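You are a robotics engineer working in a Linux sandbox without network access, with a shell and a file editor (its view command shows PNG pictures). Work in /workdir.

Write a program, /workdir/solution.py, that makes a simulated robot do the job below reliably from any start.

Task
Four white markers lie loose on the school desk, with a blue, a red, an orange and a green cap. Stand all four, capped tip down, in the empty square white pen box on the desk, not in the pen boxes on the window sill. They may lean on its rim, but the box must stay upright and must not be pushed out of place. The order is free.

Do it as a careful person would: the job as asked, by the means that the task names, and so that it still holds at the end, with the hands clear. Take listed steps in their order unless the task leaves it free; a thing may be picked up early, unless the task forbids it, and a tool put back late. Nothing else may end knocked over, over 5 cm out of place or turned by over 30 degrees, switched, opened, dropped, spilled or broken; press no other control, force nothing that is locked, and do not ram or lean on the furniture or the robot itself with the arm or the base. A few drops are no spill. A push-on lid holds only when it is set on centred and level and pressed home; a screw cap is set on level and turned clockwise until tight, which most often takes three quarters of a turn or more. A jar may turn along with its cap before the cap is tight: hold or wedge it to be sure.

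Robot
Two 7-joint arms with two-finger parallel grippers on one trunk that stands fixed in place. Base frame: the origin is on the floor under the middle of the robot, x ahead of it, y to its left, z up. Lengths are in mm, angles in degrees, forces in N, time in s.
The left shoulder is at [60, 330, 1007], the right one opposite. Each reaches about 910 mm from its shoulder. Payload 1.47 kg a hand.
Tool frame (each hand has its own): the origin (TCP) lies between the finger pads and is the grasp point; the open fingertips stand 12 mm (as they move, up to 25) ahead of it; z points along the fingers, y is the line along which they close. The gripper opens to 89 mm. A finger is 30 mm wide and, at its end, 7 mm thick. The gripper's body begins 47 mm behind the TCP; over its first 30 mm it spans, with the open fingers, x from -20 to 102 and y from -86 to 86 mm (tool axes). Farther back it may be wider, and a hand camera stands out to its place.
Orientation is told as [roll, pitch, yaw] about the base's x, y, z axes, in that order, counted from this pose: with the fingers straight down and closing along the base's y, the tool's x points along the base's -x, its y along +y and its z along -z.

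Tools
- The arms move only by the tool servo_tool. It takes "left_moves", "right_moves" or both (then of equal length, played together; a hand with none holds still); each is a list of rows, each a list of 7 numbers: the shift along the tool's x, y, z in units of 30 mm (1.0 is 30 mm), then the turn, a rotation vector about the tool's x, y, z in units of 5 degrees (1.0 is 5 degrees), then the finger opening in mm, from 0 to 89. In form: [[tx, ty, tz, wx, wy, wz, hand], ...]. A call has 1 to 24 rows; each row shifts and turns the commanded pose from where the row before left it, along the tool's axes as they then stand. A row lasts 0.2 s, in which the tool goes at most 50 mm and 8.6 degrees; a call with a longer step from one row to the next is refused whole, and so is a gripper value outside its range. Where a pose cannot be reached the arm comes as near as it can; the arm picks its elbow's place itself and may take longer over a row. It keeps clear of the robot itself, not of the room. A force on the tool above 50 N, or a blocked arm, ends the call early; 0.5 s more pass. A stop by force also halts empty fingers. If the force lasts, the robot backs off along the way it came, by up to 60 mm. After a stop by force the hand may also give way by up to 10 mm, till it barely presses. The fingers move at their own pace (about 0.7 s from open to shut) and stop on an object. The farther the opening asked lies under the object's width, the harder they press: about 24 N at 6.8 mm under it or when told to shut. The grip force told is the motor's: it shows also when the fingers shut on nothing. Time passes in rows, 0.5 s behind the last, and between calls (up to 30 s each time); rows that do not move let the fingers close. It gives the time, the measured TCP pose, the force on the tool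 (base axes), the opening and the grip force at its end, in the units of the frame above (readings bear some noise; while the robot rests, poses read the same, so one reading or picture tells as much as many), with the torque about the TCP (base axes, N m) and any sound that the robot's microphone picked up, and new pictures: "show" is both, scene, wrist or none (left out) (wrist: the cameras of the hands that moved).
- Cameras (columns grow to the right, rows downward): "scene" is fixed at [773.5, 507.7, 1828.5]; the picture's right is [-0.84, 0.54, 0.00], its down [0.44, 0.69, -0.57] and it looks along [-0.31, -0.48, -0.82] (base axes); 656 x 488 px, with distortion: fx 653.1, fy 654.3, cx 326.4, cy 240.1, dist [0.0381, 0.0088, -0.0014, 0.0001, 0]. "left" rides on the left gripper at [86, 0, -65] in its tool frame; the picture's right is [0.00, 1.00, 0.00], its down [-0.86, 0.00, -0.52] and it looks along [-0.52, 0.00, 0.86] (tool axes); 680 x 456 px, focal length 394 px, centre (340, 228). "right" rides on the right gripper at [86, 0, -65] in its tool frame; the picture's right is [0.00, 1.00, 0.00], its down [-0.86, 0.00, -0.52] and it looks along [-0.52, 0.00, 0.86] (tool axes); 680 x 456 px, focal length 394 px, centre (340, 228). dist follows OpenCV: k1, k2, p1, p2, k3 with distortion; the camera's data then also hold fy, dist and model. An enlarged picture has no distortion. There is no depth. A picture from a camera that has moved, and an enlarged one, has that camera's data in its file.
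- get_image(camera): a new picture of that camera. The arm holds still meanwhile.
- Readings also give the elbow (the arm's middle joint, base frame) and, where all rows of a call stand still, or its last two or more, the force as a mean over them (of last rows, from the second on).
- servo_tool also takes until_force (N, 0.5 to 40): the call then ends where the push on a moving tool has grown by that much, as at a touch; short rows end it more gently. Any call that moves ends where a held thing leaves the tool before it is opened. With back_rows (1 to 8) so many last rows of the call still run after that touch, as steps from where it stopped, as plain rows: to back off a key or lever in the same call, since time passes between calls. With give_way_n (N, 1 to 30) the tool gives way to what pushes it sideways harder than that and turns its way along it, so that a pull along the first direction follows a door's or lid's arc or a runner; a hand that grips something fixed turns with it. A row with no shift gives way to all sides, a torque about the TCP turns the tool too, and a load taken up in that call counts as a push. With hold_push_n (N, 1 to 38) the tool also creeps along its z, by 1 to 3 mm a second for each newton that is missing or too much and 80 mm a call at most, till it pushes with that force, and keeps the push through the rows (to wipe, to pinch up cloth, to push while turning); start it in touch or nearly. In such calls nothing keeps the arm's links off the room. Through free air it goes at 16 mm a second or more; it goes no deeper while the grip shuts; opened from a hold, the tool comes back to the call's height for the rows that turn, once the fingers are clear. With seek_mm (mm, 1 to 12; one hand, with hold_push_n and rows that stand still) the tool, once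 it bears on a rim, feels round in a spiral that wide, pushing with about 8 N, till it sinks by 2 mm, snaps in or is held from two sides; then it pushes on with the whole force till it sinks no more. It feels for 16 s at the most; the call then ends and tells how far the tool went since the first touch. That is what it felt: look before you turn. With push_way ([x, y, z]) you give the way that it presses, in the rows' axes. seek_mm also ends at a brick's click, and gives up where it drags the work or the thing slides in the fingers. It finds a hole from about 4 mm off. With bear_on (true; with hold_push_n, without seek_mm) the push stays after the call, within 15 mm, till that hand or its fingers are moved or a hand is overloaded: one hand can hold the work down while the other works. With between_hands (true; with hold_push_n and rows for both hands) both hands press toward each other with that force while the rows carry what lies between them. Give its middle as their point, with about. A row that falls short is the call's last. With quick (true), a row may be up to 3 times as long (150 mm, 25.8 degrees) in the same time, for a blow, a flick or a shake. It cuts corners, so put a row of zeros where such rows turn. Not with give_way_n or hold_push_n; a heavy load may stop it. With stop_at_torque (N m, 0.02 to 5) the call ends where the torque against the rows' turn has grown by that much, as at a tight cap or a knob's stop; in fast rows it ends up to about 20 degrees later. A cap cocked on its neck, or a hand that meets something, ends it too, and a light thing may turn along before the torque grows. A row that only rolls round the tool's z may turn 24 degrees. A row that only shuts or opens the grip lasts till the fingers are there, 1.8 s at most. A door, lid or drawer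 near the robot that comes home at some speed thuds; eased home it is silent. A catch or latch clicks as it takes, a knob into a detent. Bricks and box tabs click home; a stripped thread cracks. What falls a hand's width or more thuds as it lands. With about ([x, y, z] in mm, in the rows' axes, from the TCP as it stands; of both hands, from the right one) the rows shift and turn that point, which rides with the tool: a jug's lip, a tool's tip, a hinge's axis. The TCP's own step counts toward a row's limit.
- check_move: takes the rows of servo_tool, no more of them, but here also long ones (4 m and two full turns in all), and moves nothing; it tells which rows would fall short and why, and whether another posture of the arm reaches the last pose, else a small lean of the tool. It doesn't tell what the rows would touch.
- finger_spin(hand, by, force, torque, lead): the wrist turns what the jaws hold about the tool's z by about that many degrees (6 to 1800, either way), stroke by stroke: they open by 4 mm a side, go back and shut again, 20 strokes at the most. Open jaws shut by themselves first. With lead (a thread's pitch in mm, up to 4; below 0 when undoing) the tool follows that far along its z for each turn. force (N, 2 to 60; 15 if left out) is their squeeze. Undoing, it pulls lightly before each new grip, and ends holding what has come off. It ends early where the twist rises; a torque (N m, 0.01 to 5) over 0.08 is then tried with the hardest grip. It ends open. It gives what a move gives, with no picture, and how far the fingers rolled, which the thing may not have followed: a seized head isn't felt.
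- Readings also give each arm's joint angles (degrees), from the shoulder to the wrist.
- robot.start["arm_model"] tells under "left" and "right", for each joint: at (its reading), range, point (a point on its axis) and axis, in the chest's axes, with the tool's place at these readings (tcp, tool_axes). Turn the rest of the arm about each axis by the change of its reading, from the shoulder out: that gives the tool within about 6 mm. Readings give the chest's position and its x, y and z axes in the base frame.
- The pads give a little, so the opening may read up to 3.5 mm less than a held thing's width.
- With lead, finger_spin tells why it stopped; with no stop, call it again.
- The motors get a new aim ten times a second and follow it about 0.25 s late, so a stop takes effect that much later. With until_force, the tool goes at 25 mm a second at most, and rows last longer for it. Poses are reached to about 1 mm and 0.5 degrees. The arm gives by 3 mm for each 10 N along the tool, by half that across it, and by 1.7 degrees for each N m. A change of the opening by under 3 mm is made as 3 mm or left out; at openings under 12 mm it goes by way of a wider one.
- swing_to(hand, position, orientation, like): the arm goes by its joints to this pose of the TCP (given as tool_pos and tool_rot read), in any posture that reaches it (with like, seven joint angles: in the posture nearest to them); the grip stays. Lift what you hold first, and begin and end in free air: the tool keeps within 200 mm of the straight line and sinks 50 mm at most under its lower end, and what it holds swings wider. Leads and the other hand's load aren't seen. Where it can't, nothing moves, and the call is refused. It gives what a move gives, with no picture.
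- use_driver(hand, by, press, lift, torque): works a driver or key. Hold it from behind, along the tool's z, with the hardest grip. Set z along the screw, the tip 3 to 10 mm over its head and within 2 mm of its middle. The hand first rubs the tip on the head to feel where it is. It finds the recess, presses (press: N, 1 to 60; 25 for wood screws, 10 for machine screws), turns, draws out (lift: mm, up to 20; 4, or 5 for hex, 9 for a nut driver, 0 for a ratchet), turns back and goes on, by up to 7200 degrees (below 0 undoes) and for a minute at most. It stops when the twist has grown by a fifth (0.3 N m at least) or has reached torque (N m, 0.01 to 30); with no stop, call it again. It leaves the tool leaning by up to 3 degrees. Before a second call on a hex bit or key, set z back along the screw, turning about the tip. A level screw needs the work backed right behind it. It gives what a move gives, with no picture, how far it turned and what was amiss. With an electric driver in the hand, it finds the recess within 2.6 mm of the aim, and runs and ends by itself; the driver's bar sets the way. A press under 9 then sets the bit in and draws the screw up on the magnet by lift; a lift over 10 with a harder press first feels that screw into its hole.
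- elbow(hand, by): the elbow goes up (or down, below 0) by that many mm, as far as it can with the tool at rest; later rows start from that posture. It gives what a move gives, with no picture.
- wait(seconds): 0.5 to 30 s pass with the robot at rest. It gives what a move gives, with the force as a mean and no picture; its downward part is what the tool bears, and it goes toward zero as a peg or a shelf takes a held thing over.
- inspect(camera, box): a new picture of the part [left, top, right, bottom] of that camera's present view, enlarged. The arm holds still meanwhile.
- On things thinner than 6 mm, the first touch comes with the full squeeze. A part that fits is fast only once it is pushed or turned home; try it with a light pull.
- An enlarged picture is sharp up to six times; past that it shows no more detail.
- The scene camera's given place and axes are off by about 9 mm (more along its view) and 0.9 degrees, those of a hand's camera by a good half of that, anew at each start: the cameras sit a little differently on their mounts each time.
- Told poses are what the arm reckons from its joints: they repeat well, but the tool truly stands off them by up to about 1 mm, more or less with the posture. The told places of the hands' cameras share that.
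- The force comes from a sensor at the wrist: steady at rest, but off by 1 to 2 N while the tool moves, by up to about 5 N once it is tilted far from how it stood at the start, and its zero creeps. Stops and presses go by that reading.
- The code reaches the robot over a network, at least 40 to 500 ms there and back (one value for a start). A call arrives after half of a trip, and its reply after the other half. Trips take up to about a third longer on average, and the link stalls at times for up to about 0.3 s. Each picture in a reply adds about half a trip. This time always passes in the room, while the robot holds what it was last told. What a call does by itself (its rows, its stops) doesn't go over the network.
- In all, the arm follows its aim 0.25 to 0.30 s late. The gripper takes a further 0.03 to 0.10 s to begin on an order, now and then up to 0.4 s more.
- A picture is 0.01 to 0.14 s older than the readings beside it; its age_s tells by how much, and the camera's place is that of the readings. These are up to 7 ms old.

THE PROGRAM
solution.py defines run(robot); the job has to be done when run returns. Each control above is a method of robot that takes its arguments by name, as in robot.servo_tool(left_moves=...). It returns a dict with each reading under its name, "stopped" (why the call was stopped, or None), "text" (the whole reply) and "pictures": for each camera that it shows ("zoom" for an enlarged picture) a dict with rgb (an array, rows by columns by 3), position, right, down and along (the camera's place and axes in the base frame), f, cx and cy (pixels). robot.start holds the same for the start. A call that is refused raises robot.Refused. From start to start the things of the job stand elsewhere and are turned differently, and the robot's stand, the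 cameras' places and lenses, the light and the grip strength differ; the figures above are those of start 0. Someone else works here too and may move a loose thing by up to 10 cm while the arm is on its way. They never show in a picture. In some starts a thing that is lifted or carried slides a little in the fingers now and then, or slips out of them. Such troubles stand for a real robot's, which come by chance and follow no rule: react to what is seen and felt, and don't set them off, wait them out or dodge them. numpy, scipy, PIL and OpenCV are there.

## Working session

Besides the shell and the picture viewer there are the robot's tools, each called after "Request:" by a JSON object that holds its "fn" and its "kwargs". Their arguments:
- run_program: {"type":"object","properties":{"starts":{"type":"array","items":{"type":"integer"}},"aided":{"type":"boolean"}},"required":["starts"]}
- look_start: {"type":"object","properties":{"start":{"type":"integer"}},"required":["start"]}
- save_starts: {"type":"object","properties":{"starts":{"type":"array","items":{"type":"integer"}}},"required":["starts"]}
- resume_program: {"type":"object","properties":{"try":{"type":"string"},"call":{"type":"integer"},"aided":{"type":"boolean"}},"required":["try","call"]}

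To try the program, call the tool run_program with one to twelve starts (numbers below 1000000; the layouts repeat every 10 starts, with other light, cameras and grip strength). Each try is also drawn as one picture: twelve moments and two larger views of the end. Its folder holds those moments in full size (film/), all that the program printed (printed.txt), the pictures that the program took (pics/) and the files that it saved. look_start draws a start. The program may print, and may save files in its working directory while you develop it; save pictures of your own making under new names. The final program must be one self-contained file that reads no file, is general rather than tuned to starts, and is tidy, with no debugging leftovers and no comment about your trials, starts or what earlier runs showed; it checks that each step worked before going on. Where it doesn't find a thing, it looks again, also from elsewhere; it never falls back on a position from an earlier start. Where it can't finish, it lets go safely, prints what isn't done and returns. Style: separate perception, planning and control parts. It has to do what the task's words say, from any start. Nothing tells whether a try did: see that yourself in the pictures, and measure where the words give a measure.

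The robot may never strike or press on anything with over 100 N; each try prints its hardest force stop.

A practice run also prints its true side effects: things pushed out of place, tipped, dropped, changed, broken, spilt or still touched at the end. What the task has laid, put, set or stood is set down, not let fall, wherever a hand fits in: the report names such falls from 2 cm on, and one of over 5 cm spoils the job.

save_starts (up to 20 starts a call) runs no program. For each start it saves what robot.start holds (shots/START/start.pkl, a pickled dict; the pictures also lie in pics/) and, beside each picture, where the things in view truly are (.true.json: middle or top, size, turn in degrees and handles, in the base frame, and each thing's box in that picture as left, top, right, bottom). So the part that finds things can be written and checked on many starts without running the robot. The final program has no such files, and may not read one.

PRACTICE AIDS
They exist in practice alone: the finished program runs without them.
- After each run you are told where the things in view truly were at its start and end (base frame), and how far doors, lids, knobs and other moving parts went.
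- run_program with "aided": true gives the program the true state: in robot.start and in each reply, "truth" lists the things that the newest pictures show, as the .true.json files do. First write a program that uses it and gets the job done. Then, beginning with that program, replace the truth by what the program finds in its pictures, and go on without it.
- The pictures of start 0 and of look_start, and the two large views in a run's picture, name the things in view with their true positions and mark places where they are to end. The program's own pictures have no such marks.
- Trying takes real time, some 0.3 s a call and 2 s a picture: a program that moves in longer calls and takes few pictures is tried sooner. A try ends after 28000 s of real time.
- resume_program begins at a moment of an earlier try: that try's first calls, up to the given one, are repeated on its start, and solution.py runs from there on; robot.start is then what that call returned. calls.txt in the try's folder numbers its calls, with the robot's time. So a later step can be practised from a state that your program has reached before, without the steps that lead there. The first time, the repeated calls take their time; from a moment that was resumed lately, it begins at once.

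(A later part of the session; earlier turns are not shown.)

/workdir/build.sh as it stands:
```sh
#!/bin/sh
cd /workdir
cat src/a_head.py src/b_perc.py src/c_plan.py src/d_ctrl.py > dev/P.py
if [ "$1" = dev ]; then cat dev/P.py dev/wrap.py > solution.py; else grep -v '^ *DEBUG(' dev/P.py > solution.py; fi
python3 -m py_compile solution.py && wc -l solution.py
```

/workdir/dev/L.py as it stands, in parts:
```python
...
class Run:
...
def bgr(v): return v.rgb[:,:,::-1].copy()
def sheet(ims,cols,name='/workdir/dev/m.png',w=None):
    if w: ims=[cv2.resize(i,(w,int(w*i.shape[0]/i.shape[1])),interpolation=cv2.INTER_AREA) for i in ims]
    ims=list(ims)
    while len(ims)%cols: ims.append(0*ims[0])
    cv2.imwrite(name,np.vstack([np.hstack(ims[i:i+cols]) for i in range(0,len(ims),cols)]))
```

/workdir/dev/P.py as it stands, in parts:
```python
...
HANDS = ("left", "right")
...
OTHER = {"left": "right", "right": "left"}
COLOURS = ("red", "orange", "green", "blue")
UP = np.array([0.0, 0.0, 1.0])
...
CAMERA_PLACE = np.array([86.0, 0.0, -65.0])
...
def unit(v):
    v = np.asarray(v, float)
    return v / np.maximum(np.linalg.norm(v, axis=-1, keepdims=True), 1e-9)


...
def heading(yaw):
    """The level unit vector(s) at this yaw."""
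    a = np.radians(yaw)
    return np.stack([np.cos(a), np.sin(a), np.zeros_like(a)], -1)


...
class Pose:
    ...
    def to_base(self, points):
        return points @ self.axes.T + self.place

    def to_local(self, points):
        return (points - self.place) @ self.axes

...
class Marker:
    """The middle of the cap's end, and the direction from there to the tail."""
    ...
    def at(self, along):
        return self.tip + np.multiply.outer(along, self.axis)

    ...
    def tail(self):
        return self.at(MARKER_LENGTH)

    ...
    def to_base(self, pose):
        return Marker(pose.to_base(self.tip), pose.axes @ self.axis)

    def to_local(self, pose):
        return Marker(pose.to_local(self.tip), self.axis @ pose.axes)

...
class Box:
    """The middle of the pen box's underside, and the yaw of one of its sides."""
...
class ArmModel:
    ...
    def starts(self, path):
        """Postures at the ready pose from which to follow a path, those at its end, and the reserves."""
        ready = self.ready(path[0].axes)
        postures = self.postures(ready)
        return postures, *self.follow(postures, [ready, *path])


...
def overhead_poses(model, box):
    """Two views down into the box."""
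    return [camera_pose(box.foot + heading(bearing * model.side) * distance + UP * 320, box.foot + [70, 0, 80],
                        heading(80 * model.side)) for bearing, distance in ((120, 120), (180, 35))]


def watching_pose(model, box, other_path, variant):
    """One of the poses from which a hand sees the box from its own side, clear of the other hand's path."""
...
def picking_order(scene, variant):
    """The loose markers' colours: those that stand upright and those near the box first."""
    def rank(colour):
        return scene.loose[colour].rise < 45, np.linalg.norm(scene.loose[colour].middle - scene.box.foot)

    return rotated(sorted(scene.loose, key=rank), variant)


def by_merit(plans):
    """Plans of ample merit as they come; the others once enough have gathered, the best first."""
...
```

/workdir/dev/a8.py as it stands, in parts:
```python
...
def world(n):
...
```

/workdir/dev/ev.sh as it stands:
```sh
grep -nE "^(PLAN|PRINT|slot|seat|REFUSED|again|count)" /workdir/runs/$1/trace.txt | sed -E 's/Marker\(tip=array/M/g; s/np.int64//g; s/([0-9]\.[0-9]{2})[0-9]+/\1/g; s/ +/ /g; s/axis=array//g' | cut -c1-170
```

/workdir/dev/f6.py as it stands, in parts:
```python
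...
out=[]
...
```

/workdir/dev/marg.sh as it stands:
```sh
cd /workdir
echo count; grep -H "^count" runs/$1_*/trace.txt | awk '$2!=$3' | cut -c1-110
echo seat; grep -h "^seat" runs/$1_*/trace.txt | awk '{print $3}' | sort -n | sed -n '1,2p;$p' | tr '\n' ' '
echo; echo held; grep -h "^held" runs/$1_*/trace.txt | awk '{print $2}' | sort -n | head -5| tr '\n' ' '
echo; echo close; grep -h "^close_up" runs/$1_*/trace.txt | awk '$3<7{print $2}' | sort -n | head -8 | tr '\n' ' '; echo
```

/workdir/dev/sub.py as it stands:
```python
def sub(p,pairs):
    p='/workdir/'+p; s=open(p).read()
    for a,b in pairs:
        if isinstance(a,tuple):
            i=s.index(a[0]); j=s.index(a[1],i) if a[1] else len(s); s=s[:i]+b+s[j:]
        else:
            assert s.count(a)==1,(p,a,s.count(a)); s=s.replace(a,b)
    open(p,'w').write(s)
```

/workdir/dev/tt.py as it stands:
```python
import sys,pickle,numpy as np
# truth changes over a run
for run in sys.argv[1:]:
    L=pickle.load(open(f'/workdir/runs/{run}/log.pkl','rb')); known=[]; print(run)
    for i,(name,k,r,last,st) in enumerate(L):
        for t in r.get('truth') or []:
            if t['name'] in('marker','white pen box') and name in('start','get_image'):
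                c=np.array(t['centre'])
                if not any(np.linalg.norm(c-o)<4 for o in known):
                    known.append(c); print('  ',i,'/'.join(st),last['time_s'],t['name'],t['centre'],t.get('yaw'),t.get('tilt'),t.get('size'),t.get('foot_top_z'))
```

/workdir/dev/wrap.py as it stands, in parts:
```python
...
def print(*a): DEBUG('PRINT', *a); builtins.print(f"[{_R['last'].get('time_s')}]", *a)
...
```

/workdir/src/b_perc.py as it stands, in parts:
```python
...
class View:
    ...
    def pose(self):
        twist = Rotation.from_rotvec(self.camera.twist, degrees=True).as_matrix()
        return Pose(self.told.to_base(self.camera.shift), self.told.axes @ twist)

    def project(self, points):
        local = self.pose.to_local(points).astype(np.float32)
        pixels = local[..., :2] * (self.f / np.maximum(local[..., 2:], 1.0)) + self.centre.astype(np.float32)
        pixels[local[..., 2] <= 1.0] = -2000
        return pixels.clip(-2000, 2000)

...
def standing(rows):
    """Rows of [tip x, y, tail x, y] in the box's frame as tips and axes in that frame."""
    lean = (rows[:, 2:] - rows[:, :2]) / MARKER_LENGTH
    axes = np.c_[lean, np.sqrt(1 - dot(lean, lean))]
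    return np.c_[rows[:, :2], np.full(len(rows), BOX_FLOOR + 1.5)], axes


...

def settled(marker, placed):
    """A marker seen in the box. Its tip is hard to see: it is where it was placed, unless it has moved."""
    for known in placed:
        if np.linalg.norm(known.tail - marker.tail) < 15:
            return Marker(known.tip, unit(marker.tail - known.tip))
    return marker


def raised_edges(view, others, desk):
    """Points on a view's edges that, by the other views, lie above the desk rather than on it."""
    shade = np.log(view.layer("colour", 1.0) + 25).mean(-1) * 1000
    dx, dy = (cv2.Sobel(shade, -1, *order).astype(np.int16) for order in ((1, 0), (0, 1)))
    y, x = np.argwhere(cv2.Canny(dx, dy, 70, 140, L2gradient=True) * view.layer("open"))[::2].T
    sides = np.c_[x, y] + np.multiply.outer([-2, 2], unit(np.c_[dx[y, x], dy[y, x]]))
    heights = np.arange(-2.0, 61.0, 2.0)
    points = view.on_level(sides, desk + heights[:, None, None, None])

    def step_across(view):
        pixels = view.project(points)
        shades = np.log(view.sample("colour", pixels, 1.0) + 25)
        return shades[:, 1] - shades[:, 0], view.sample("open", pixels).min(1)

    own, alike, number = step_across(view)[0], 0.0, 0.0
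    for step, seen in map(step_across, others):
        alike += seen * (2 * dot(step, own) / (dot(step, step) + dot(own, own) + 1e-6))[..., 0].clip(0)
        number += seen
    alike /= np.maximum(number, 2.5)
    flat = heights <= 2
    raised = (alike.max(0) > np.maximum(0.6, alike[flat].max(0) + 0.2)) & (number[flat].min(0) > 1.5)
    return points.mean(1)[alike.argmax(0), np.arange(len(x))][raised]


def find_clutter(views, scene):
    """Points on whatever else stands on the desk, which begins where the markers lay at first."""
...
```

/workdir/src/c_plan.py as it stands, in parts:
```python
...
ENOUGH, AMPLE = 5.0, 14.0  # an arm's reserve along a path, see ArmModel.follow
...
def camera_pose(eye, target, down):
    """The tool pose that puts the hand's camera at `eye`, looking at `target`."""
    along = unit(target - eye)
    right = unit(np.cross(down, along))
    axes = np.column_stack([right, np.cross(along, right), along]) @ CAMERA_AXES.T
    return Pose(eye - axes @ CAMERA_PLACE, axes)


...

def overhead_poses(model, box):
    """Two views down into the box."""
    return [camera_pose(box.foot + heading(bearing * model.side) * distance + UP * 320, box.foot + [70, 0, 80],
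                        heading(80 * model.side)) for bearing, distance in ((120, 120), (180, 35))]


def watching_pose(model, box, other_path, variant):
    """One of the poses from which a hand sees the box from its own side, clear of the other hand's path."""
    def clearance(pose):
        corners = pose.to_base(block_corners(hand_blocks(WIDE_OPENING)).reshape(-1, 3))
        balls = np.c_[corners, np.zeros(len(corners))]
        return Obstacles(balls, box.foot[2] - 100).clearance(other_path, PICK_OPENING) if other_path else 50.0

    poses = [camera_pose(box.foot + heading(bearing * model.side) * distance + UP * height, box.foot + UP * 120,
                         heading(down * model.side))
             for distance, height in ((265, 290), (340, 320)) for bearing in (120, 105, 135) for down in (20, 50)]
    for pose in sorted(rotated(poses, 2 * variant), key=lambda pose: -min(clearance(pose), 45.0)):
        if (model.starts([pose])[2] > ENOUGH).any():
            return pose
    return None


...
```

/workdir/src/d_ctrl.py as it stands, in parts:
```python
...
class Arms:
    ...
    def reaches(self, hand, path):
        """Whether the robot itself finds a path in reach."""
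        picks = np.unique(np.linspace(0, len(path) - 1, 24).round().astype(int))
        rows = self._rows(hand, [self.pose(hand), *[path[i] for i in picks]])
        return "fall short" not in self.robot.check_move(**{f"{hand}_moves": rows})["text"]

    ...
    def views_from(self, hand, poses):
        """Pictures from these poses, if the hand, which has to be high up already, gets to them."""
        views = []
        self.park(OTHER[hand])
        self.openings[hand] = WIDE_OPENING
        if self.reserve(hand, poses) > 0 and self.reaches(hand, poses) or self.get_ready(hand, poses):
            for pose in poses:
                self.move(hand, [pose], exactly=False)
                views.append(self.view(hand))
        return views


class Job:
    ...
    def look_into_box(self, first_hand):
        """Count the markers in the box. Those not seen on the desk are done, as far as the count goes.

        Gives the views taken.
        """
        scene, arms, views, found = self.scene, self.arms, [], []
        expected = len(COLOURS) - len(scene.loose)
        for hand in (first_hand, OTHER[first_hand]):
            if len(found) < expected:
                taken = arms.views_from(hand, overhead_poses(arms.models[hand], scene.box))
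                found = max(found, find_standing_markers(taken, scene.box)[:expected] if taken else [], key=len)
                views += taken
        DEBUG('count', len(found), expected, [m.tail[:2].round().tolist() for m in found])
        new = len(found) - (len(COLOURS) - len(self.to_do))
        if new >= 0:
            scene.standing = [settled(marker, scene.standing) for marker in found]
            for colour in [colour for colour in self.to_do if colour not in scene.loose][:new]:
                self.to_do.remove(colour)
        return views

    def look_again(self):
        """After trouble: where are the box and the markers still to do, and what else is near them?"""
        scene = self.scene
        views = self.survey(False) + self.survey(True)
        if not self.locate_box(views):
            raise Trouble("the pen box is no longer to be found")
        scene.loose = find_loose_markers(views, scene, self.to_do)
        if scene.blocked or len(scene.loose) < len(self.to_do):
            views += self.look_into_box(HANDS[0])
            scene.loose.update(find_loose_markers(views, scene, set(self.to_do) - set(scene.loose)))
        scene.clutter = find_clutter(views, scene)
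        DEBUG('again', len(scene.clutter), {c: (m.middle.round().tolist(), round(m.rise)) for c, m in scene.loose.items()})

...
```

```bash
cd /workdir/dev; cat > h1.py <<'E'
from a8 import *
rng=np.random.default_rng(int(sys.argv[1]))
if sys.argv[1]=='0':
    for n in range(10):
        models,S=world(n); print(n,models['left'].chest.place,(S.box.foot-S.loose['red'].middle)[:2])
for k in range(int(sys.argv[2])):
    models,S=world(rng.integers(10)); out=[]
    red=np.r_[rng.choice([457,507,557,607,657],p=[.1,.25,.3,.25,.1]),rng.choice([-48,2,52,102,152],p=[.1,.25,.3,.25,.1]),728]; d=red-S.loose['red'].middle
    S.loose={c:Marker(m.tip+d,m.axis) for c,m in S.loose.items()}; S.spots=list(S.loose.values())
    while True:
        S.box=Box(np.r_[red[:2]+[rng.uniform(105,230),rng.uniform(-110,50)],720.],rng.uniform(-45,45))
        if S.box.foot[0]<850 and min(np.abs(S.box.pose.to_local(m.at(np.linspace(0,129,20)))[:,:2]).max(1).min() for m in S.spots)>37.5+8+5: break
    over=[(models[h].starts(overhead_poses(models[h],S.box))[2]>0).any() for h in HANDS]; bad=not all(over)
    for _ in range(8):
        if not S.loose: break
        t0=time.time()
        p=next((p for f,c in itertools.product((plans_to_box,plans_to_desk),picking_order(S,0)) for p in itertools.islice(by_merit(f(S,models,c)),4) if watching_pose(models[OTHER[p.hand]],S.box,p.path,0) is not None),None)
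        if p is None: out.append('NONE'); bad=True; break
        if p.spot: S.loose[p.colour]=p.spot; out.append(f'{p.colour} relocate {time.time()-t0:.0f}s'); continue
        m=p.held.to_base(p.onward[3]).to_local(S.box.pose); sl=np.r_[m.tip[:2],m.tail[:2]]
        out.append(f'{p.colour[0]}{p.hand[0]} m{p.merit:.0f}')
        if np.abs(sl[2:]-sl[:2]).max()>3:
            d=unit(sl[2:]-sl[:2])
            while np.abs(sl[:2]+(sl[2:]-sl[:2])*.74).max()<27: sl[2:]+=d
        del S.loose[p.colour]; S.standing.append(Marker(*[a[0] for a in standing(sl[None])]))
    print('BAD' if bad else 'ok',red[:2],S.box.foot[:2].round(),round(S.box.yaw),[int(o) for o in over],' '.join(out),flush=True)
E
export OMP_NUM_THREADS=1 OPENBLAS_NUM_THREADS=1; (python3 h1.py 0 35 > /tmp/a & python3 h1.py 1 35 > /tmp/b; wait); head -10 /tmp/a; grep -c ^ok /tmp/a /tmp/b; grep -h -E "BAD|reloc" /tmp/a /tmp/b
```

```text
0 [  -0.     0.  1007.1] [121. -10.]
1 [   0.   -0. 1007.] [188.   0.]
2 [-1.000e-01  0.000e+00  1.007e+03] [216. -24.]
3 [ 0.0000e+00 -1.0000e-01  1.0069e+03] [166.  -2.]
4 [-0.0000e+00  1.0000e-01  1.0068e+03] [157. -37.]
5 [-0.0000e+00 -1.0000e-01  1.0073e+03] [134.  -6.]
6 [ 2.0000e-01 -1.0000e-01  1.0069e+03] [152. -12.]
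7 [ 0.0000e+00 -1.0000e-01  1.0072e+03] [147. -29.]
8 [-1.000e-01 -1.000e-01  1.007e+03] [123. -81.]
9 [-2.000e-01  1.000e-01  1.007e+03] [123. -72.]
/tmp/a:23
/tmp/b:26
ok [507 -48] [614. -28.] 37 [1, 1] bl m29 or m25 gr m14 red relocate 1s rr m28
BAD [607 -48] [ 803. -130.] 33 [0, 1] or m27 rr m21 gr m17 bl m8
BAD [607 102] [798.  54.] -33 [1, 0] ol m20 rl m20 bl m24 gr m15
BAD [607   2] [790. -95.] 30 [0, 1] or m23 gr m18 rr m16 bl m16
BAD [607   2] [822. -99.] -15 [0, 1] or m23 gr m18 rr m16 bl m14
BAD [657  52] [817.  95.] 0 [1, 0] bl m18 rl m11 or m9 gr m5
BAD [557  52] [786.  94.] -4 [1, 0] bl m16 rr m15 or m21 gr m11
ok [607 152] [726. 159.] 38 [1, 1] bl m21 ol m20 gr m14 red relocate 1s rl m12
BAD [657 102] [829.  63.] 39 [0, 0] ol m7 rl m15 bl m20 gr m9
BAD [607  52] [807.  24.] 39 [1, 0] rl m18 bl m14 or m19 gr m12
BAD [657   2] [816. -30.] 43 [0, 0] rl m15 or m15 bl m14 gr m14
ok [507 152] [651.  71.] 34 [1, 1] ol m19 rl m19 gr m25 blue relocate 9s bl m21
BAD [607 152] [828. 162.] 32 [0, 0] bl m21 rl m15 ol m20 gl m11
BAD [657  52] [834. -27.] 2 [0, 0] or m9 rl m7 gr m15 bl m16
BAD [657  52] [802. -28.] 16 [0, 1] or m9 rl m11 gr m15 bl m16
BAD [657   2] [803.  18.] -18 [1, 0] bl m18 rl m15 or m15 gr m13
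BAD [607   2] [812. -77.] -38 [0, 1] or m18 rr m14 gr m18 bl m13
ok [607 152] [731. 119.] 36 [1, 1] rl m16 bl m21 gr m14 orange relocate 1s ol m13
BAD [607   2] [816. -98.] 29 [0, 1] or m23 gr m18 rr m16 blue relocate 10s br m16
ok [507   2] [621. -67.] 24 [1, 1] rl m16 gr m20 bl m18 orange relocate 1s ol m16
BAD [557 152] [759. 169.] 23 [1, 0] bl m28 gl m6 rl m9 orange relocate 11s ol m28
BAD [657 102] [825.   4.] -1 [0, 0] ol m16 gr m13 rl m14 bl m21
BAD [607   2] [804. -78.] -10 [0, 1] or m23 rr m16 gr m18 bl m17
BAD [607  52] [834.  42.] 17 [0, 0] bl m22 rl m17 or m19 gr m11
BAD [557   2] [ 775. -105.] -18 [0, 1] ol m15 gr m19 rl m15 bl m19
BAD [657   2] [841. -50.] 23 [0, 0] or m15 rr m15 bl m9 gr m13
```

```bash
cd /workdir/dev; cat > p9.py <<'E'
from sub import sub
sub('src/b_perc.py',[
(('def settled(','def raised_edges'),'''def merged(seen, known):
    """The markers seen in the box, then the known ones that were not seen.

    A tip is hard to see, so it is taken to be where it was, unless the tail has moved.
    """
    markers, unseen = [], list(known)
    for marker in seen:
        offsets = [np.linalg.norm(other.tail - marker.tail) for other in unseen]
        tip = unseen.pop(np.argmin(offsets)).tip if min(offsets, default=np.inf) < 15 else marker.tip
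        markers.append(Marker(tip, unit(marker.tail - tip)))
    return markers + unseen


'''),
])
sub('src/c_plan.py',[
(('def overhead_poses(','def watching_pose'),'''def overhead_poses(model, box):
    """Two views down into the box, from as steeply above as the arm reaches."""
    for back in (0, 30, 60, 90, 120):
        poses = [camera_pose(box.foot + heading(bearing * model.side) * distance + [-back, 0, 320],
                             box.foot + [70, 0, 80], heading(80 * model.side))
                 for bearing, distance in ((120, 120), (180, 35))]
        if (model.starts(poses)[2] > ENOUGH).any():
            break
    return poses


'''),
])
sub('src/d_ctrl.py',[
(('        new = len(found) - (len','        return views'),'''        scene.standing = merged(found, scene.standing)[:expected]
        new = len(found) - (len(COLOURS) - len(self.to_do))
        for colour in [colour for colour in self.to_do if colour not in scene.loose][:max(new, 0)]:
            self.to_do.remove(colour)
'''),
('''        scene.clutter = find_clutter(views, scene)
''','''        del scene.standing[len(COLOURS) - len(scene.loose):]
        scene.clutter = find_clutter(views, scene)
'''),
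])
E
python3 p9.py; cd ..; ./build.sh dev; cd dev; cat > h2.py <<'E'
from a8 import *
models,S=world(0)
for y in (-130,-50,0,90,170):
    print(y,end=': ')
    for x in (620,700,745,773,800,830,860):
        b=Box(np.array([x,y,720.]),0); r=[]
        for h in HANDS:
            p=overhead_poses(models[h],b); back=x-35-p[1].to_base(CAMERA_PLACE)[0]
            r.append(f"{back:.0f}{'' if (models[h].starts(p)[2]>0).any() else 'X'}")
        print(x,'/'.join(r),end='  ')
    print()
E
python3 h2.py
```

```text
1616 solution.py
-130: 620 0/0  700 0/0  745 0/0  773 30/0  800 60/0  830 60/30  860 90/30  
-50: 620 0/0  700 0/0  745 0/0  773 0/0  800 30/0  830 30/30  860 60/60  
0: 620 0/0  700 0/0  745 0/0  773 0/0  800 0/0  830 30/30  860 60/60  
90: 620 0/0  700 0/0  745 0/0  773 0/0  800 0/30  830 30/60  860 30/90  
170: 620 0/0  700 0/0  745 0/30  773 0/30  800 0/60  830 30/90  860 30/120  
```

```bash
cd /workdir; sed -i 's/for back in (0, 30, 60, 90, 120):/for back in (_BACK[0], 120):/' solution.py; cat >> solution.py <<'E'
_run2 = run; _BACK = [0]
def run(robot):
    _BACK[0] = 60 + 30 * (int(robot.start['pictures']['left']['rgb'].sum()) % 2)
    builtins.print('back', _BACK)
    _run2(robot)
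E
grep -c _BACK solution.py
```

```text
4
```

Request:
{"fn": "run_program", "kwargs": {"starts": [81,82,83,85,86,89], "aided": true}}

```text
start 81: the program ran to its end; ended at 283 s after 149 calls; force stops 0; side effects: none; picture: runs/017_start81/film.png
truly, at the start (base frame, mm): marker middle [587.0, 85.0, 728.0], turned -4.0 degrees; white pen box middle [745.0, 2.0, 770.0], turned 84.0 degrees; marker middle [557.0, 2.0, 728.0], turned -6.0 degrees; marker middle [557.0, -66.0, 728.0], turned -6.0 degrees; marker middle [559.0, -192.0, 728.0], turned 9.0 degrees
truly, at the end (base frame, mm): marker middle [767.0, 22.0, 788.0], turned -6.0 degrees; white pen box middle [746.0, 2.0, 770.0], turned 84.0 degrees; marker middle [764.0, -23.0, 789.0], turned 4.0 degrees; marker middle [743.0, -20.0, 788.0], turned 5.0 degrees; marker middle [747.0, 23.0, 788.0], turned -11.0 degrees
truly, parts that move: lamp shade turns from -50 (shut) to 50 (open) degrees: 0 at the start, 0 to 0 on the way, 0 at the end; clear bead case lid turns from 0 (shut) to 105 (open) degrees: -0 at the start, -0 to -0 on the way, -0 at the end
back [60]
[283.0] All four markers stand cap down in the pen box.

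start 82: the program ran to its end; ended at 291 s after 149 calls; force stops 0; side effects: none; picture: runs/017_start82/film.png
truly, at the start (base frame, mm): marker middle [587.0, 85.0, 728.0], turned -4.0 degrees; white pen box middle [773.0, -22.0, 770.0], turned -2.0 degrees; marker middle [557.0, 2.0, 728.0], turned -6.0 degrees; marker middle [557.0, -66.0, 728.0], turned -6.0 degrees; marker middle [559.0, -192.0, 728.0], turned 9.0 degrees; pink paper middle [680.0, -380.0, 732.0], its own corners [[538.0, -283.0, 732.0], [542.0, -483.0, 732.0], [822.0, -478.0, 732.0], [818.0, -278.0, 732.0]], 100% lying open; pink folder middle [675.0, -380.0, 726.0], turned -88.0 degrees
truly, at the end (base frame, mm): marker middle [794.0, 0.0, 789.0], turned -3.0 degrees; white pen box middle [774.0, -23.0, 770.0], turned -2.0 degrees; marker middle [792.0, -45.0, 788.0], turned 0.0 degrees; marker middle [773.0, -44.0, 788.0], turned 3.0 degrees; marker middle [776.0, -1.0, 788.0], turned -8.0 degrees
truly, parts that move: lamp shade turns from -50 (shut) to 50 (open) degrees: 0 at the start, 0 to 0 on the way, 0 at the end
back [60]
[290.6] All four markers stand cap down in the pen box.

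start 83: the program ran to its end; ended at 286 s after 149 calls; force stops 0; side effects: none; picture: runs/017_start83/film.png
truly, at the start (base frame, mm): marker middle [587.0, 135.0, 728.0], turned -4.0 degrees; white pen box middle [723.0, 50.0, 770.0], turned -43.0 degrees; marker middle [557.0, 52.0, 728.0], turned -6.0 degrees; marker middle [557.0, -16.0, 728.0], turned -6.0 degrees; marker middle [559.0, -142.0, 728.0], turned 9.0 degrees
truly, at the end (base frame, mm): marker middle [755.0, 50.0, 789.0], turned -3.0 degrees; white pen box middle [725.0, 49.0, 770.0], turned -44.0 degrees; marker middle [723.0, 20.0, 789.0], turned -2.0 degrees; marker middle [721.0, 78.0, 789.0], turned 1.0 degrees; marker middle [740.0, 42.0, 788.0], turned -7.0 degrees; pink paper middle [680.0, -330.0, 732.0], its own corners [[538.0, -233.0, 732.0], [542.0, -433.0, 732.0], [822.0, -428.0, 732.0], [818.0, -228.0, 732.0]], 100% lying open; pink folder middle [675.0, -330.0, 726.0], turned -88.0 degrees
truly, parts that move: lamp shade turns from -50 (shut) to 50 (open) degrees: 0 at the start, 0 to 0 on the way, 0 at the end; clear bead case lid turns from 0 (shut) to 105 (open) degrees: -0 at the start, -0 to -0 on the way, -0 at the end
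back [60]
[285.6] All four markers stand cap down in the pen box.

start 85: the program ran to its end; ended at 419 s after 207 calls; force stops 0; side effects: none; picture: runs/017_start85/film.png
truly, at the start (base frame, mm): marker middle [637.0, 85.0, 728.0], turned -4.0 degrees; white pen box middle [741.0, -4.0, 770.0], turned 130.0 degrees; marker middle [607.0, 2.0, 728.0], turned -6.0 degrees; marker middle [607.0, -66.0, 728.0], turned -6.0 degrees; marker middle [609.0, -192.0, 728.0], turned 9.0 degrees
truly, at the end (base frame, mm): marker middle [772.0, -7.0, 789.0], turned -3.0 degrees; white pen box middle [742.0, -4.0, 770.0], turned 130.0 degrees; marker middle [754.0, -5.0, 788.0], turned -3.0 degrees; marker middle [739.0, 27.0, 788.0], turned 3.0 degrees; marker middle [737.0, -32.0, 789.0], turned -8.0 degrees
truly, parts that move: lamp shade turns from -50 (shut) to 50 (open) degrees: 0 at the start, 0 to 0 on the way, 0 at the end; stapler arm turns from 0 (shut) to 16 (open) degrees: -0 at the start, -0 to -0 on the way, -0 at the end; clear bead case lid turns from 0 (shut) to 105 (open) degrees: -0 at the start, -0 to -0 on the way, -0 at the end
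back [90]
[73.3] Looking again: the red marker is no longer under the hand.
[419.4] All four markers stand cap down in the pen box.

start 86: the program ran to its end; ended at 387 s after 207 calls; force stops 0; side effects: none; picture: runs/017_start86/film.png
truly, at the start (base frame, mm): marker middle [637.0, 185.0, 728.0], turned -4.0 degrees; white pen box middle [759.0, 90.0, 770.0], turned 29.0 degrees; marker middle [607.0, 102.0, 728.0], turned -6.0 degrees; marker middle [607.0, 34.0, 728.0], turned -6.0 degrees; marker middle [609.0, -92.0, 728.0], turned 9.0 degrees
truly, at the end (base frame, mm): marker middle [788.0, 82.0, 789.0], turned 13.0 degrees; white pen box middle [760.0, 90.0, 770.0], turned 29.0 degrees; marker middle [749.0, 63.0, 789.0], turned -3.0 degrees; marker middle [769.0, 95.0, 785.0], turned -3.0 degrees; marker middle [765.0, 120.0, 789.0], turned 1.0 degrees
truly, parts that move: lamp shade turns from -50 (shut) to 50 (open) degrees: 0 at the start, 0 to 0 on the way, 0 at the end; clear bead case lid turns from 0 (shut) to 105 (open) degrees: -0 at the start, -0 to -0 on the way, -0 at the end
back [90]
[66.8] Looking again: the red marker is no longer under the hand.
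[387.0] All four markers stand cap down in the pen box.

start 89: the program ran to its end; ended at 398 s after 202 calls; force stops 0; side effects: none; picture: runs/017_start89/film.png
truly, at the start (base frame, mm): marker middle [637.0, 185.0, 728.0], turned -4.0 degrees; white pen box middle [730.0, 30.0, 770.0], turned 91.0 degrees; marker middle [607.0, 102.0, 728.0], turned -6.0 degrees; marker middle [607.0, 34.0, 728.0], turned -6.0 degrees; marker middle [609.0, -92.0, 728.0], turned 9.0 degrees
truly, at the end (base frame, mm): marker middle [730.0, 9.0, 788.0], turned 10.0 degrees; white pen box middle [731.0, 30.0, 770.0], turned 91.0 degrees; marker middle [750.0, 8.0, 789.0], turned 2.0 degrees; marker middle [750.0, 53.0, 789.0], turned -3.0 degrees; marker middle [729.0, 52.0, 788.0], turned -10.0 degrees
truly, parts that move: lamp shade turns from -50 (shut) to 50 (open) degrees: 0 at the start, 0 to 0 on the way, 0 at the end; stool seat turns from 0 (shut) to 3600 (open) degrees: -0 at the start, -0 to -0 on the way, -0 at the end
back [60]
[192.9] Looking again: the green marker is no longer under the hand.
[398.0] All four markers stand cap down in the pen box.
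```

```bash
cd /workdir; sh dev/marg.sh 017; grep -h "^count 4" runs/017_*/trace.txt
```

```text
count
seat
0.6 0.6 4.6 
held
0.58 0.59 0.59 0.6 0.6 
close
0.0 0.49 0.5 0.52 0.57 0.57 0.59 0.63 
count 4 4 [[14.0, -29.0], [16.0, 32.0], [32.0, 31.0], [32.0, -29.0]]
count 4 4 [[16.0, -31.0], [16.0, 31.0], [32.0, 30.0], [33.0, -31.0]]
count 4 4 [[-26.0, 34.0], [35.0, 14.0], [34.0, -23.0], [32.0, 31.0]]
count 4 4 [[34.0, 27.0], [20.0, -19.0], [-23.0, -34.0], [31.0, -31.0]]
count 4 4 [[34.0, -14.0], [32.0, 28.0], [29.0, -31.0], [-26.0, -33.0]]
count 4 4 [[17.0, -31.0], [16.0, 29.0], [33.0, 30.0], [33.0, -30.0]]
```

```bash
cd /workdir; python3 dev/tt.py 017_start86 | cut -c1-150 | tail -6; sh dev/ev.sh 017_start86 | cut -c1-200 | tail -9; cd dev; cat > h3.py <<'E'
from L import *
ims=[]
for run in ('017_start86','017_start83'):
    R=Run(run)
    for d in [d for d in R.D if 'look_into_box' in d['st']][-4:]:
        v=d['v']; c=v.project((R.scene.box.foot+UP*100)[None])[0]
        ims.append(cv2.resize(cv2.getRectSubPix(bgr(v),(200,200),(float(c[0]),float(c[1]))),None,fx=1.6,fy=1.6,interpolation=cv2.INTER_CUBIC))
sheet(ims,4)
E
python3 h3.py
```

```text
   122 next_marker/look_into_box/views_from/view 226.0 marker [764.0, 120.0, 789.0] 1.0 167 [16.0, 16.0, 129.0] [723.0, 854.0]
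   150 next_marker/grasp/view 279.1 marker [607.0, 109.0, 728.0] -5.0 90 [16.0, 16.0, 129.0] [720.0, 736.0]
   160 next_marker/insert/aim/view 294.1 marker [750.0, 83.0, 938.0] -3.0 180 [16.0, 16.0, 129.0] [873.0, 1002.0]
   171 next_marker/look_into_box/views_from/view 314.4 marker [748.0, 63.0, 789.0] -3.0 166 [16.0, 16.0, 129.0] [723.0, 854.0]
   191 next_marker/insert/aim/view 350.1 marker [747.0, 94.0, 936.0] -3.0 180 [16.0, 16.0, 129.0] [872.0, 1001.0]
   204 next_marker/look_into_box/views_from/view 379.3 marker [769.0, 95.0, 785.0] -3.0 153 [16.0, 16.0, 129.0] [724.0, 846.0]
173:PLAN red left M([543.26, 112.97, 728.49]), ([ 0.98 , -0.18, 0. ])) M([120. , 0. , 19.26]), ([-1., -0., -0.])) None 745.49 16.15
191:slot [-21. -3. -24. -29.] -3 [([3.0, 21.0], [33.0, 28.0]), ([11.0, -11.0], [32.0, -31.0])]
196:seat True 1.8
205:count 3 3 [[32.0, 28.0], [30.0, -30.0], [-25.0, -33.0]]
212:PLAN orange left M([544.07, 46.00, 728.49]), ([ 0.97, -0.21, 0. ])) M([120. , 0. , 19.26]), ([-1., -0., -0.])) None 745.49 15.93
230:slot [-16. 16. 2. -2.] -3 [([3.0, 21.0], [32.0, 28.0]), ([11.0, -11.0], [29.0, -29.0]), ([-21.0, -3.0], [-25.0, -33.0])]
235:seat True 1.5
246:count 4 4 [[34.0, -14.0], [32.0, 28.0], [29.0, -31.0], [-26.0, -33.0]]
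248:PRINT All four markers stand cap down in the pen box.
```

View /workdir/dev/m.png

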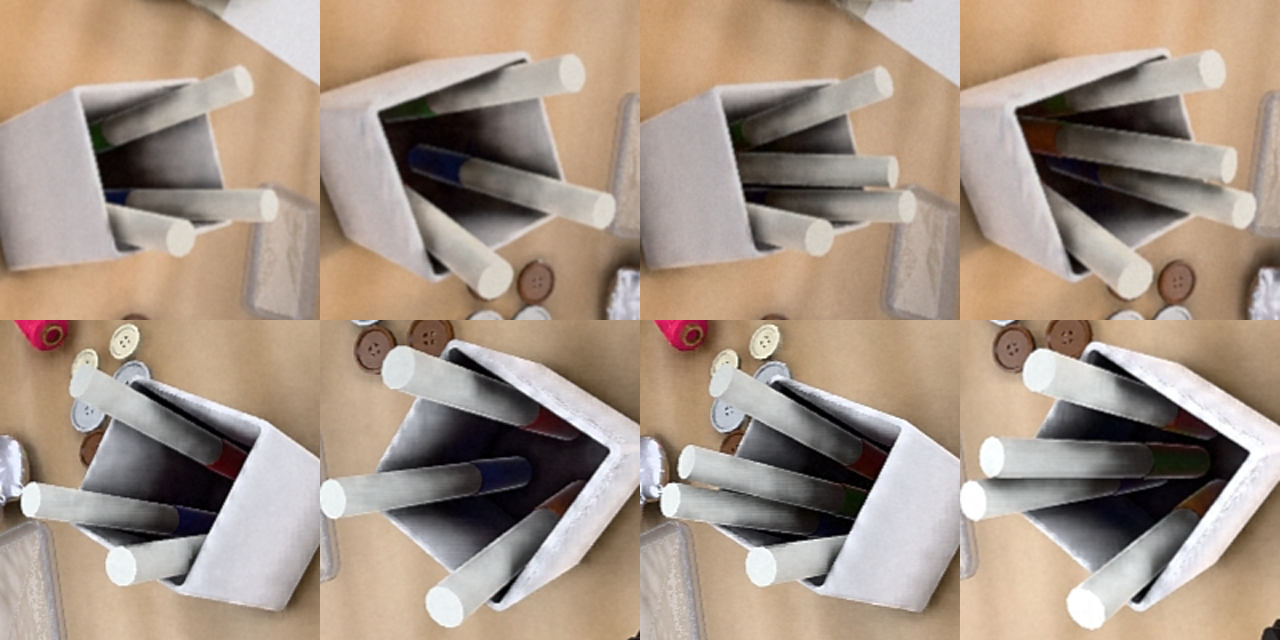

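```bash
cd /workdir; ./build.sh; python3 dev/unused.py; awk 'length>120{print FNR": "length}' solution.py; grep -n -i -E "truth|debug|open\(|start [0-9]|trial|_BACK\b" solution.py; sed -n '/^class Job/,$p' solution.py
```

```text
1581 solution.py
['_make_layer', '_not_hidden', '__init__']
1515:    def put_back(self, plan):
1547:                self.put_back(self.plan)
class Job:
    """The steps of the job, each checked before the next."""

    def __init__(self, robot):
        self.arms = Arms(robot)
        self.scene, self.plan = None, None
        self.to_do = list(COLOURS)
        self.doubted = None  # the marker that a close-up last failed to show
        self.setbacks = 0    # since a marker last went into the box

    @property
    def variant(self):
        """What has failed twice is tried with another marker and watched from elsewhere."""
        return self.setbacks // 2

    # ---- Looking ----

    def survey(self, wider):
        return [view for hand in HANDS
                for view in self.arms.views_from(hand, survey_poses(self.arms.models[hand], wider))]

    def watch(self, hand, other_path=()):
        """Bring a hand to where it sees the box from the side. Tells whether it got there."""
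        pose = watching_pose(self.arms.models[hand], self.scene.box, other_path, self.variant)
        if pose is None or not self.arms.get_ready(hand, [pose]):
            return False
        self.arms.move(hand, [pose], exactly=False)
        return True

    def look_round(self):
        """Find the desk's height, the markers and the box, and learn the cameras on the way."""
        arms = self.arms
        views = [arms.view(hand, arms.robot.start) for hand in HANDS]
        for wider in (False, True):
            views += self.survey(wider)
            self.scene = read_scene(arms.cameras.values(), views)
            if self.scene:
                views += [arms.view(hand) for hand in reversed(HANDS) if self.watch(hand)]
                self.scene = read_scene(arms.cameras.values(), views) or self.scene
                if len(self.scene.loose) == len(COLOURS):
                    return
        if self.scene is None:
            raise Trouble("the markers and the pen box were not found")

    def locate_box(self, views):
        """Bring the box's place up to date. Tells whether the views show it."""
        old = self.scene.box
        box = find_box(views, old.foot, 130) if views else None
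        if box:
            self.scene.box = Box(box.foot, old.yaw + wrap(box.yaw - old.yaw, 90))
        return box is not None

    def look_into_box(self, first_hand):
        """Count the markers in the box. Those not seen on the desk are done, as far as the count goes.

        Gives the views taken.
        """
        scene, arms, views, found = self.scene, self.arms, [], []
        expected = len(COLOURS) - len(scene.loose)
        for hand in (first_hand, OTHER[first_hand]):
            if len(found) < expected:
                taken = arms.views_from(hand, overhead_poses(arms.models[hand], scene.box))
                found = max(found, find_standing_markers(taken, scene.box)[:expected] if taken else [], key=len)
                views += taken
        scene.standing = merged(found, scene.standing)[:expected]
        new = len(found) - (len(COLOURS) - len(self.to_do))
        for colour in [colour for colour in self.to_do if colour not in scene.loose][:max(new, 0)]:
            self.to_do.remove(colour)
        return views

    def look_again(self):
        """After trouble: where are the box and the markers still to do, and what else is near them?"""
        scene = self.scene
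        views = self.survey(False) + self.survey(True)
        if not self.locate_box(views):
            raise Trouble("the pen box is no longer to be found")
        scene.loose = find_loose_markers(views, scene, self.to_do)
        if scene.blocked or len(scene.loose) < len(self.to_do):
            views += self.look_into_box(HANDS[0])
            scene.loose.update(find_loose_markers(views, scene, set(self.to_do) - set(scene.loose)))
        del scene.standing[len(COLOURS) - len(scene.loose):]
        scene.clutter = find_clutter(views, scene)

    # ---- Handling a marker ----

    def prepare(self):
        """Choose the next marker and a plan for it, and get both hands ready."""
        scene, arms = self.scene, self.arms
        colours = picking_order(scene, self.variant)
        scenes = [scene, replace(scene, clutter=[])] if scene.clutter else [scene]
        for known, plans, colour in itertools.product(scenes, (plans_to_box, plans_to_desk), colours):
            for plan in itertools.islice(by_merit(plans(known, arms.models, colour)), 4):
                for hand in HANDS:
                    arms.park(hand)
                if arms.get_ready(plan.hand, plan.path) and self.watch(OTHER[plan.hand], plan.path):
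                    return plan
        raise Trouble("no marker is seen where it can be taken")

    def close_up(self, plan, expected, tolerance):
        """The marker as the hand's own camera shows it, or None if it is not where expected."""
        view = self.arms.view(plan.hand).without(self.scene.box)
        marker, match = fit_marker([view], plan.colour, expected)
        return marker if match > MARKER_SEEN and marker.apart(expected) < tolerance else None

    def grasp(self, plan):
        """Go down to the marker, making sure on the way that nothing has moved, and take hold."""
        scene, arms, hand, colour = self.scene, self.arms, plan.hand, plan.colour
        arms.openings[hand] = PICK_OPENING
        arms.move(hand, plan.descent[:1])
        box = scene.box
        if not self.locate_box([arms.view(OTHER[hand])]) or np.linalg.norm(scene.box.foot - box.foot) > 8:
            raise Trouble("the pen box does not stand where it was seen")
        seen = scene.loose[colour]
        confirmed = self.doubted is not None and self.doubted.apart(seen) < 4
        self.doubted = seen
        marker = self.close_up(plan, seen, 8) or (seen if confirmed else None)
        if marker is None:
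            raise Trouble(f"the {colour} marker is not where it was seen")

        _, near, grasp = descent(plan.held, marker)
        arms.move(hand, [near], step=25)
        if not confirmed and self.close_up(plan, marker, 6) is None:
            raise Trouble(f"the {colour} marker is no longer under the hand")
        if arms.feel(hand, grasp.shifted(-10 * UP), 2.5):
            met = arms.pose(hand)
            if met.place[2] > grasp.place[2] + 3:
                scene.bumps += list(met.to_base(grid([0], [-22, 22], [fingertip_ahead(PICK_OPENING)])))
                raise Trouble(f"the fingers met something beside the {colour} marker")
            grasp = met.shifted((FINGER_GAP + 0.5) * UP)
        arms.move(hand, [grasp])
        try:
            arms.set_fingers(hand, 0.0)
            if abs(arms.gap(hand) - 2 * MARKER_RADIUS) > 4:
                raise Trouble(f"the fingers did not close on the {colour} marker alone")
            if not (confirmed or plan.spot or self.close_up(plan, plan.held.to_base(arms.pose(hand)), 9)):
                raise Trouble(f"the fingers did not close on the {colour} marker's tail")
        except Trouble:
            arms.set_fingers(hand, PICK_OPENING)
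            raise
        self.doubted = None

    def aim(self, plan):
        """Look at the held marker and the box, and correct until it hangs upright over a slot."""
        scene, arms, hand = self.scene, self.arms, plan.hand
        for _ in range(5):
            views = [arms.view(OTHER[hand]), arms.view(hand)]
            held, match = fit_held_marker(views, plan.colour, arms.pose(hand), GRIP)
            if match < HELD_SEEN or not self.locate_box(views[:1]):
                raise Trouble(f"the {plan.colour} marker is not seen in the hand over the box")
            ways = insertions(scene, hand, held, plan.colour, yaw_of(arms.pose(hand).axes[:, 1]) - 90)
            into = next((way for way in itertools.islice(ways, 30) if arms.reserve(hand, way.path) > 0), None)
            if into is None:
                raise Trouble("no free place in the box is in reach as the marker is held")
            if held.to_base(arms.pose(hand)).apart(held.to_base(into.over)) < 12:
                return into
            arms.move(hand, [into.over], step=20)
        raise Trouble(f"the {plan.colour} marker does not come to rest over the box")

    def insert(self, plan):
        """Lower the marker until it stands on the box's floor, let go and draw back."""
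        scene, arms, hand = self.scene, self.arms, plan.hand
        for _ in range(2):
            into = self.aim(plan)
            arms.move(hand, [into.over])
            touched = (arms.feel(hand, into.entered, 8) or arms.feel(hand, into.leaning, 8)
                       or arms.feel(hand, into.seated.shifted(-12 * UP), 2.5))
            if touched and arms.pose(hand).place[2] < into.seated.place[2] + 12:
                arms.set_fingers(hand, FREE_OPENING)
                scene.standing, scene.blocked = [*scene.standing, into.marker], []
                arms.move(hand, retreat(arms.pose(hand)), step=20, exactly=False)
                return
            scene.blocked.append(into.slot)
            here = arms.pose(hand)
            arms.move(hand, [here.shifted(UP * (into.over.place[2] - here.place[2])), into.over], step=15)
        raise Trouble(f"the {plan.colour} marker did not go down to the box's floor")

    def set_down(self, hand, pose):
        """Lower the held marker onto the desk at about this pose, and let go."""
        self.arms.feel(hand, pose.shifted(-10 * UP), 2.5)
        self.arms.set_fingers(hand, PICK_OPENING)

    def put_back(self, plan):
        """Carry the held marker back the way it came and set it down where it was."""
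        arms, hand, grasp = self.arms, plan.hand, plan.descent[-1]
        way = plan.carry.way(plan.held, grasp)
        nearest = min(range(len(way)), key=lambda i: arms.pose(hand).apart(way[i])[0])
        arms.move(hand, way[nearest::-1], step=25, exactly=False)
        self.set_down(hand, grasp)

    def next_marker(self):
        """Take one marker to the box, or to a spot from where it can be taken there."""
        scene, arms = self.scene, self.arms
        plan = self.plan = self.prepare()
        self.grasp(plan)
        self.to_do.sort(key=lambda colour: colour != plan.colour)
        way = plan.carry.way(plan.held, arms.pose(plan.hand))
        if plan.spot:
            arms.move(plan.hand, way, step=30)
            self.set_down(plan.hand, plan.onward[-1])
            scene.loose[plan.colour] = plan.spot
            return
        arms.move(plan.hand, way + plan.onward[:1], step=30)
        self.insert(plan)
        del scene.loose[plan.colour]
        self.look_into_box(OTHER[plan.hand])
        if plan.colour in self.to_do:
            raise Trouble(f"the {plan.colour} marker is not seen standing in the box")
        self.setbacks = 0

    def let_go(self):
        """Set down what is held and draw both hands back."""
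        if self.plan and self.arms.holds(self.plan.hand):
            try:
                self.put_back(self.plan)
            except Trouble as trouble:
                print(f"While putting a marker back: {trouble}.")
        for hand in HANDS:
            self.arms.park(hand)

    def run(self):
        """Fetch one marker after the other. After any trouble, go on from a fresh look."""
        self.look_round()
        for _ in range(ATTEMPTS):
            try:
                self.next_marker()
            except Trouble as trouble:
                print(f"Looking again: {trouble}.")
                self.setbacks += 1
                self.let_go()
                self.look_again()
                if not self.scene.loose:
                    return
            if not self.to_do:
                return


def run(robot):
    """Do the job, leave the hands clear and tell how it went."""
    job = Job(robot)
    try:
        job.run()
    except (Trouble, robot.Refused) as trouble:
        print(f"Giving up: {trouble}.")
    job.let_go()
    if job.to_do:
        print(f"Not done: these markers are not seen standing in the pen box: {', '.join(job.to_do)}.")
    else:
        print("All four markers stand cap down in the pen box.")
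```

```bash
cd /workdir; sed -i 's/        self.to_do.sort(key=lambda colour: colour != plan.colour)/        self.to_do.sort(key=lambda colour: colour != plan.colour)  # the first to be ticked off by a count/' src/d_ctrl.py; ./build.sh; awk 'length>120{print FNR": "length}' solution.py; cp solution.py dev/final_v2.py; md5sum solution.py
```

```text
1581 solution.py
e552355c05caf140c2cddfe46095dfa6  solution.py
```

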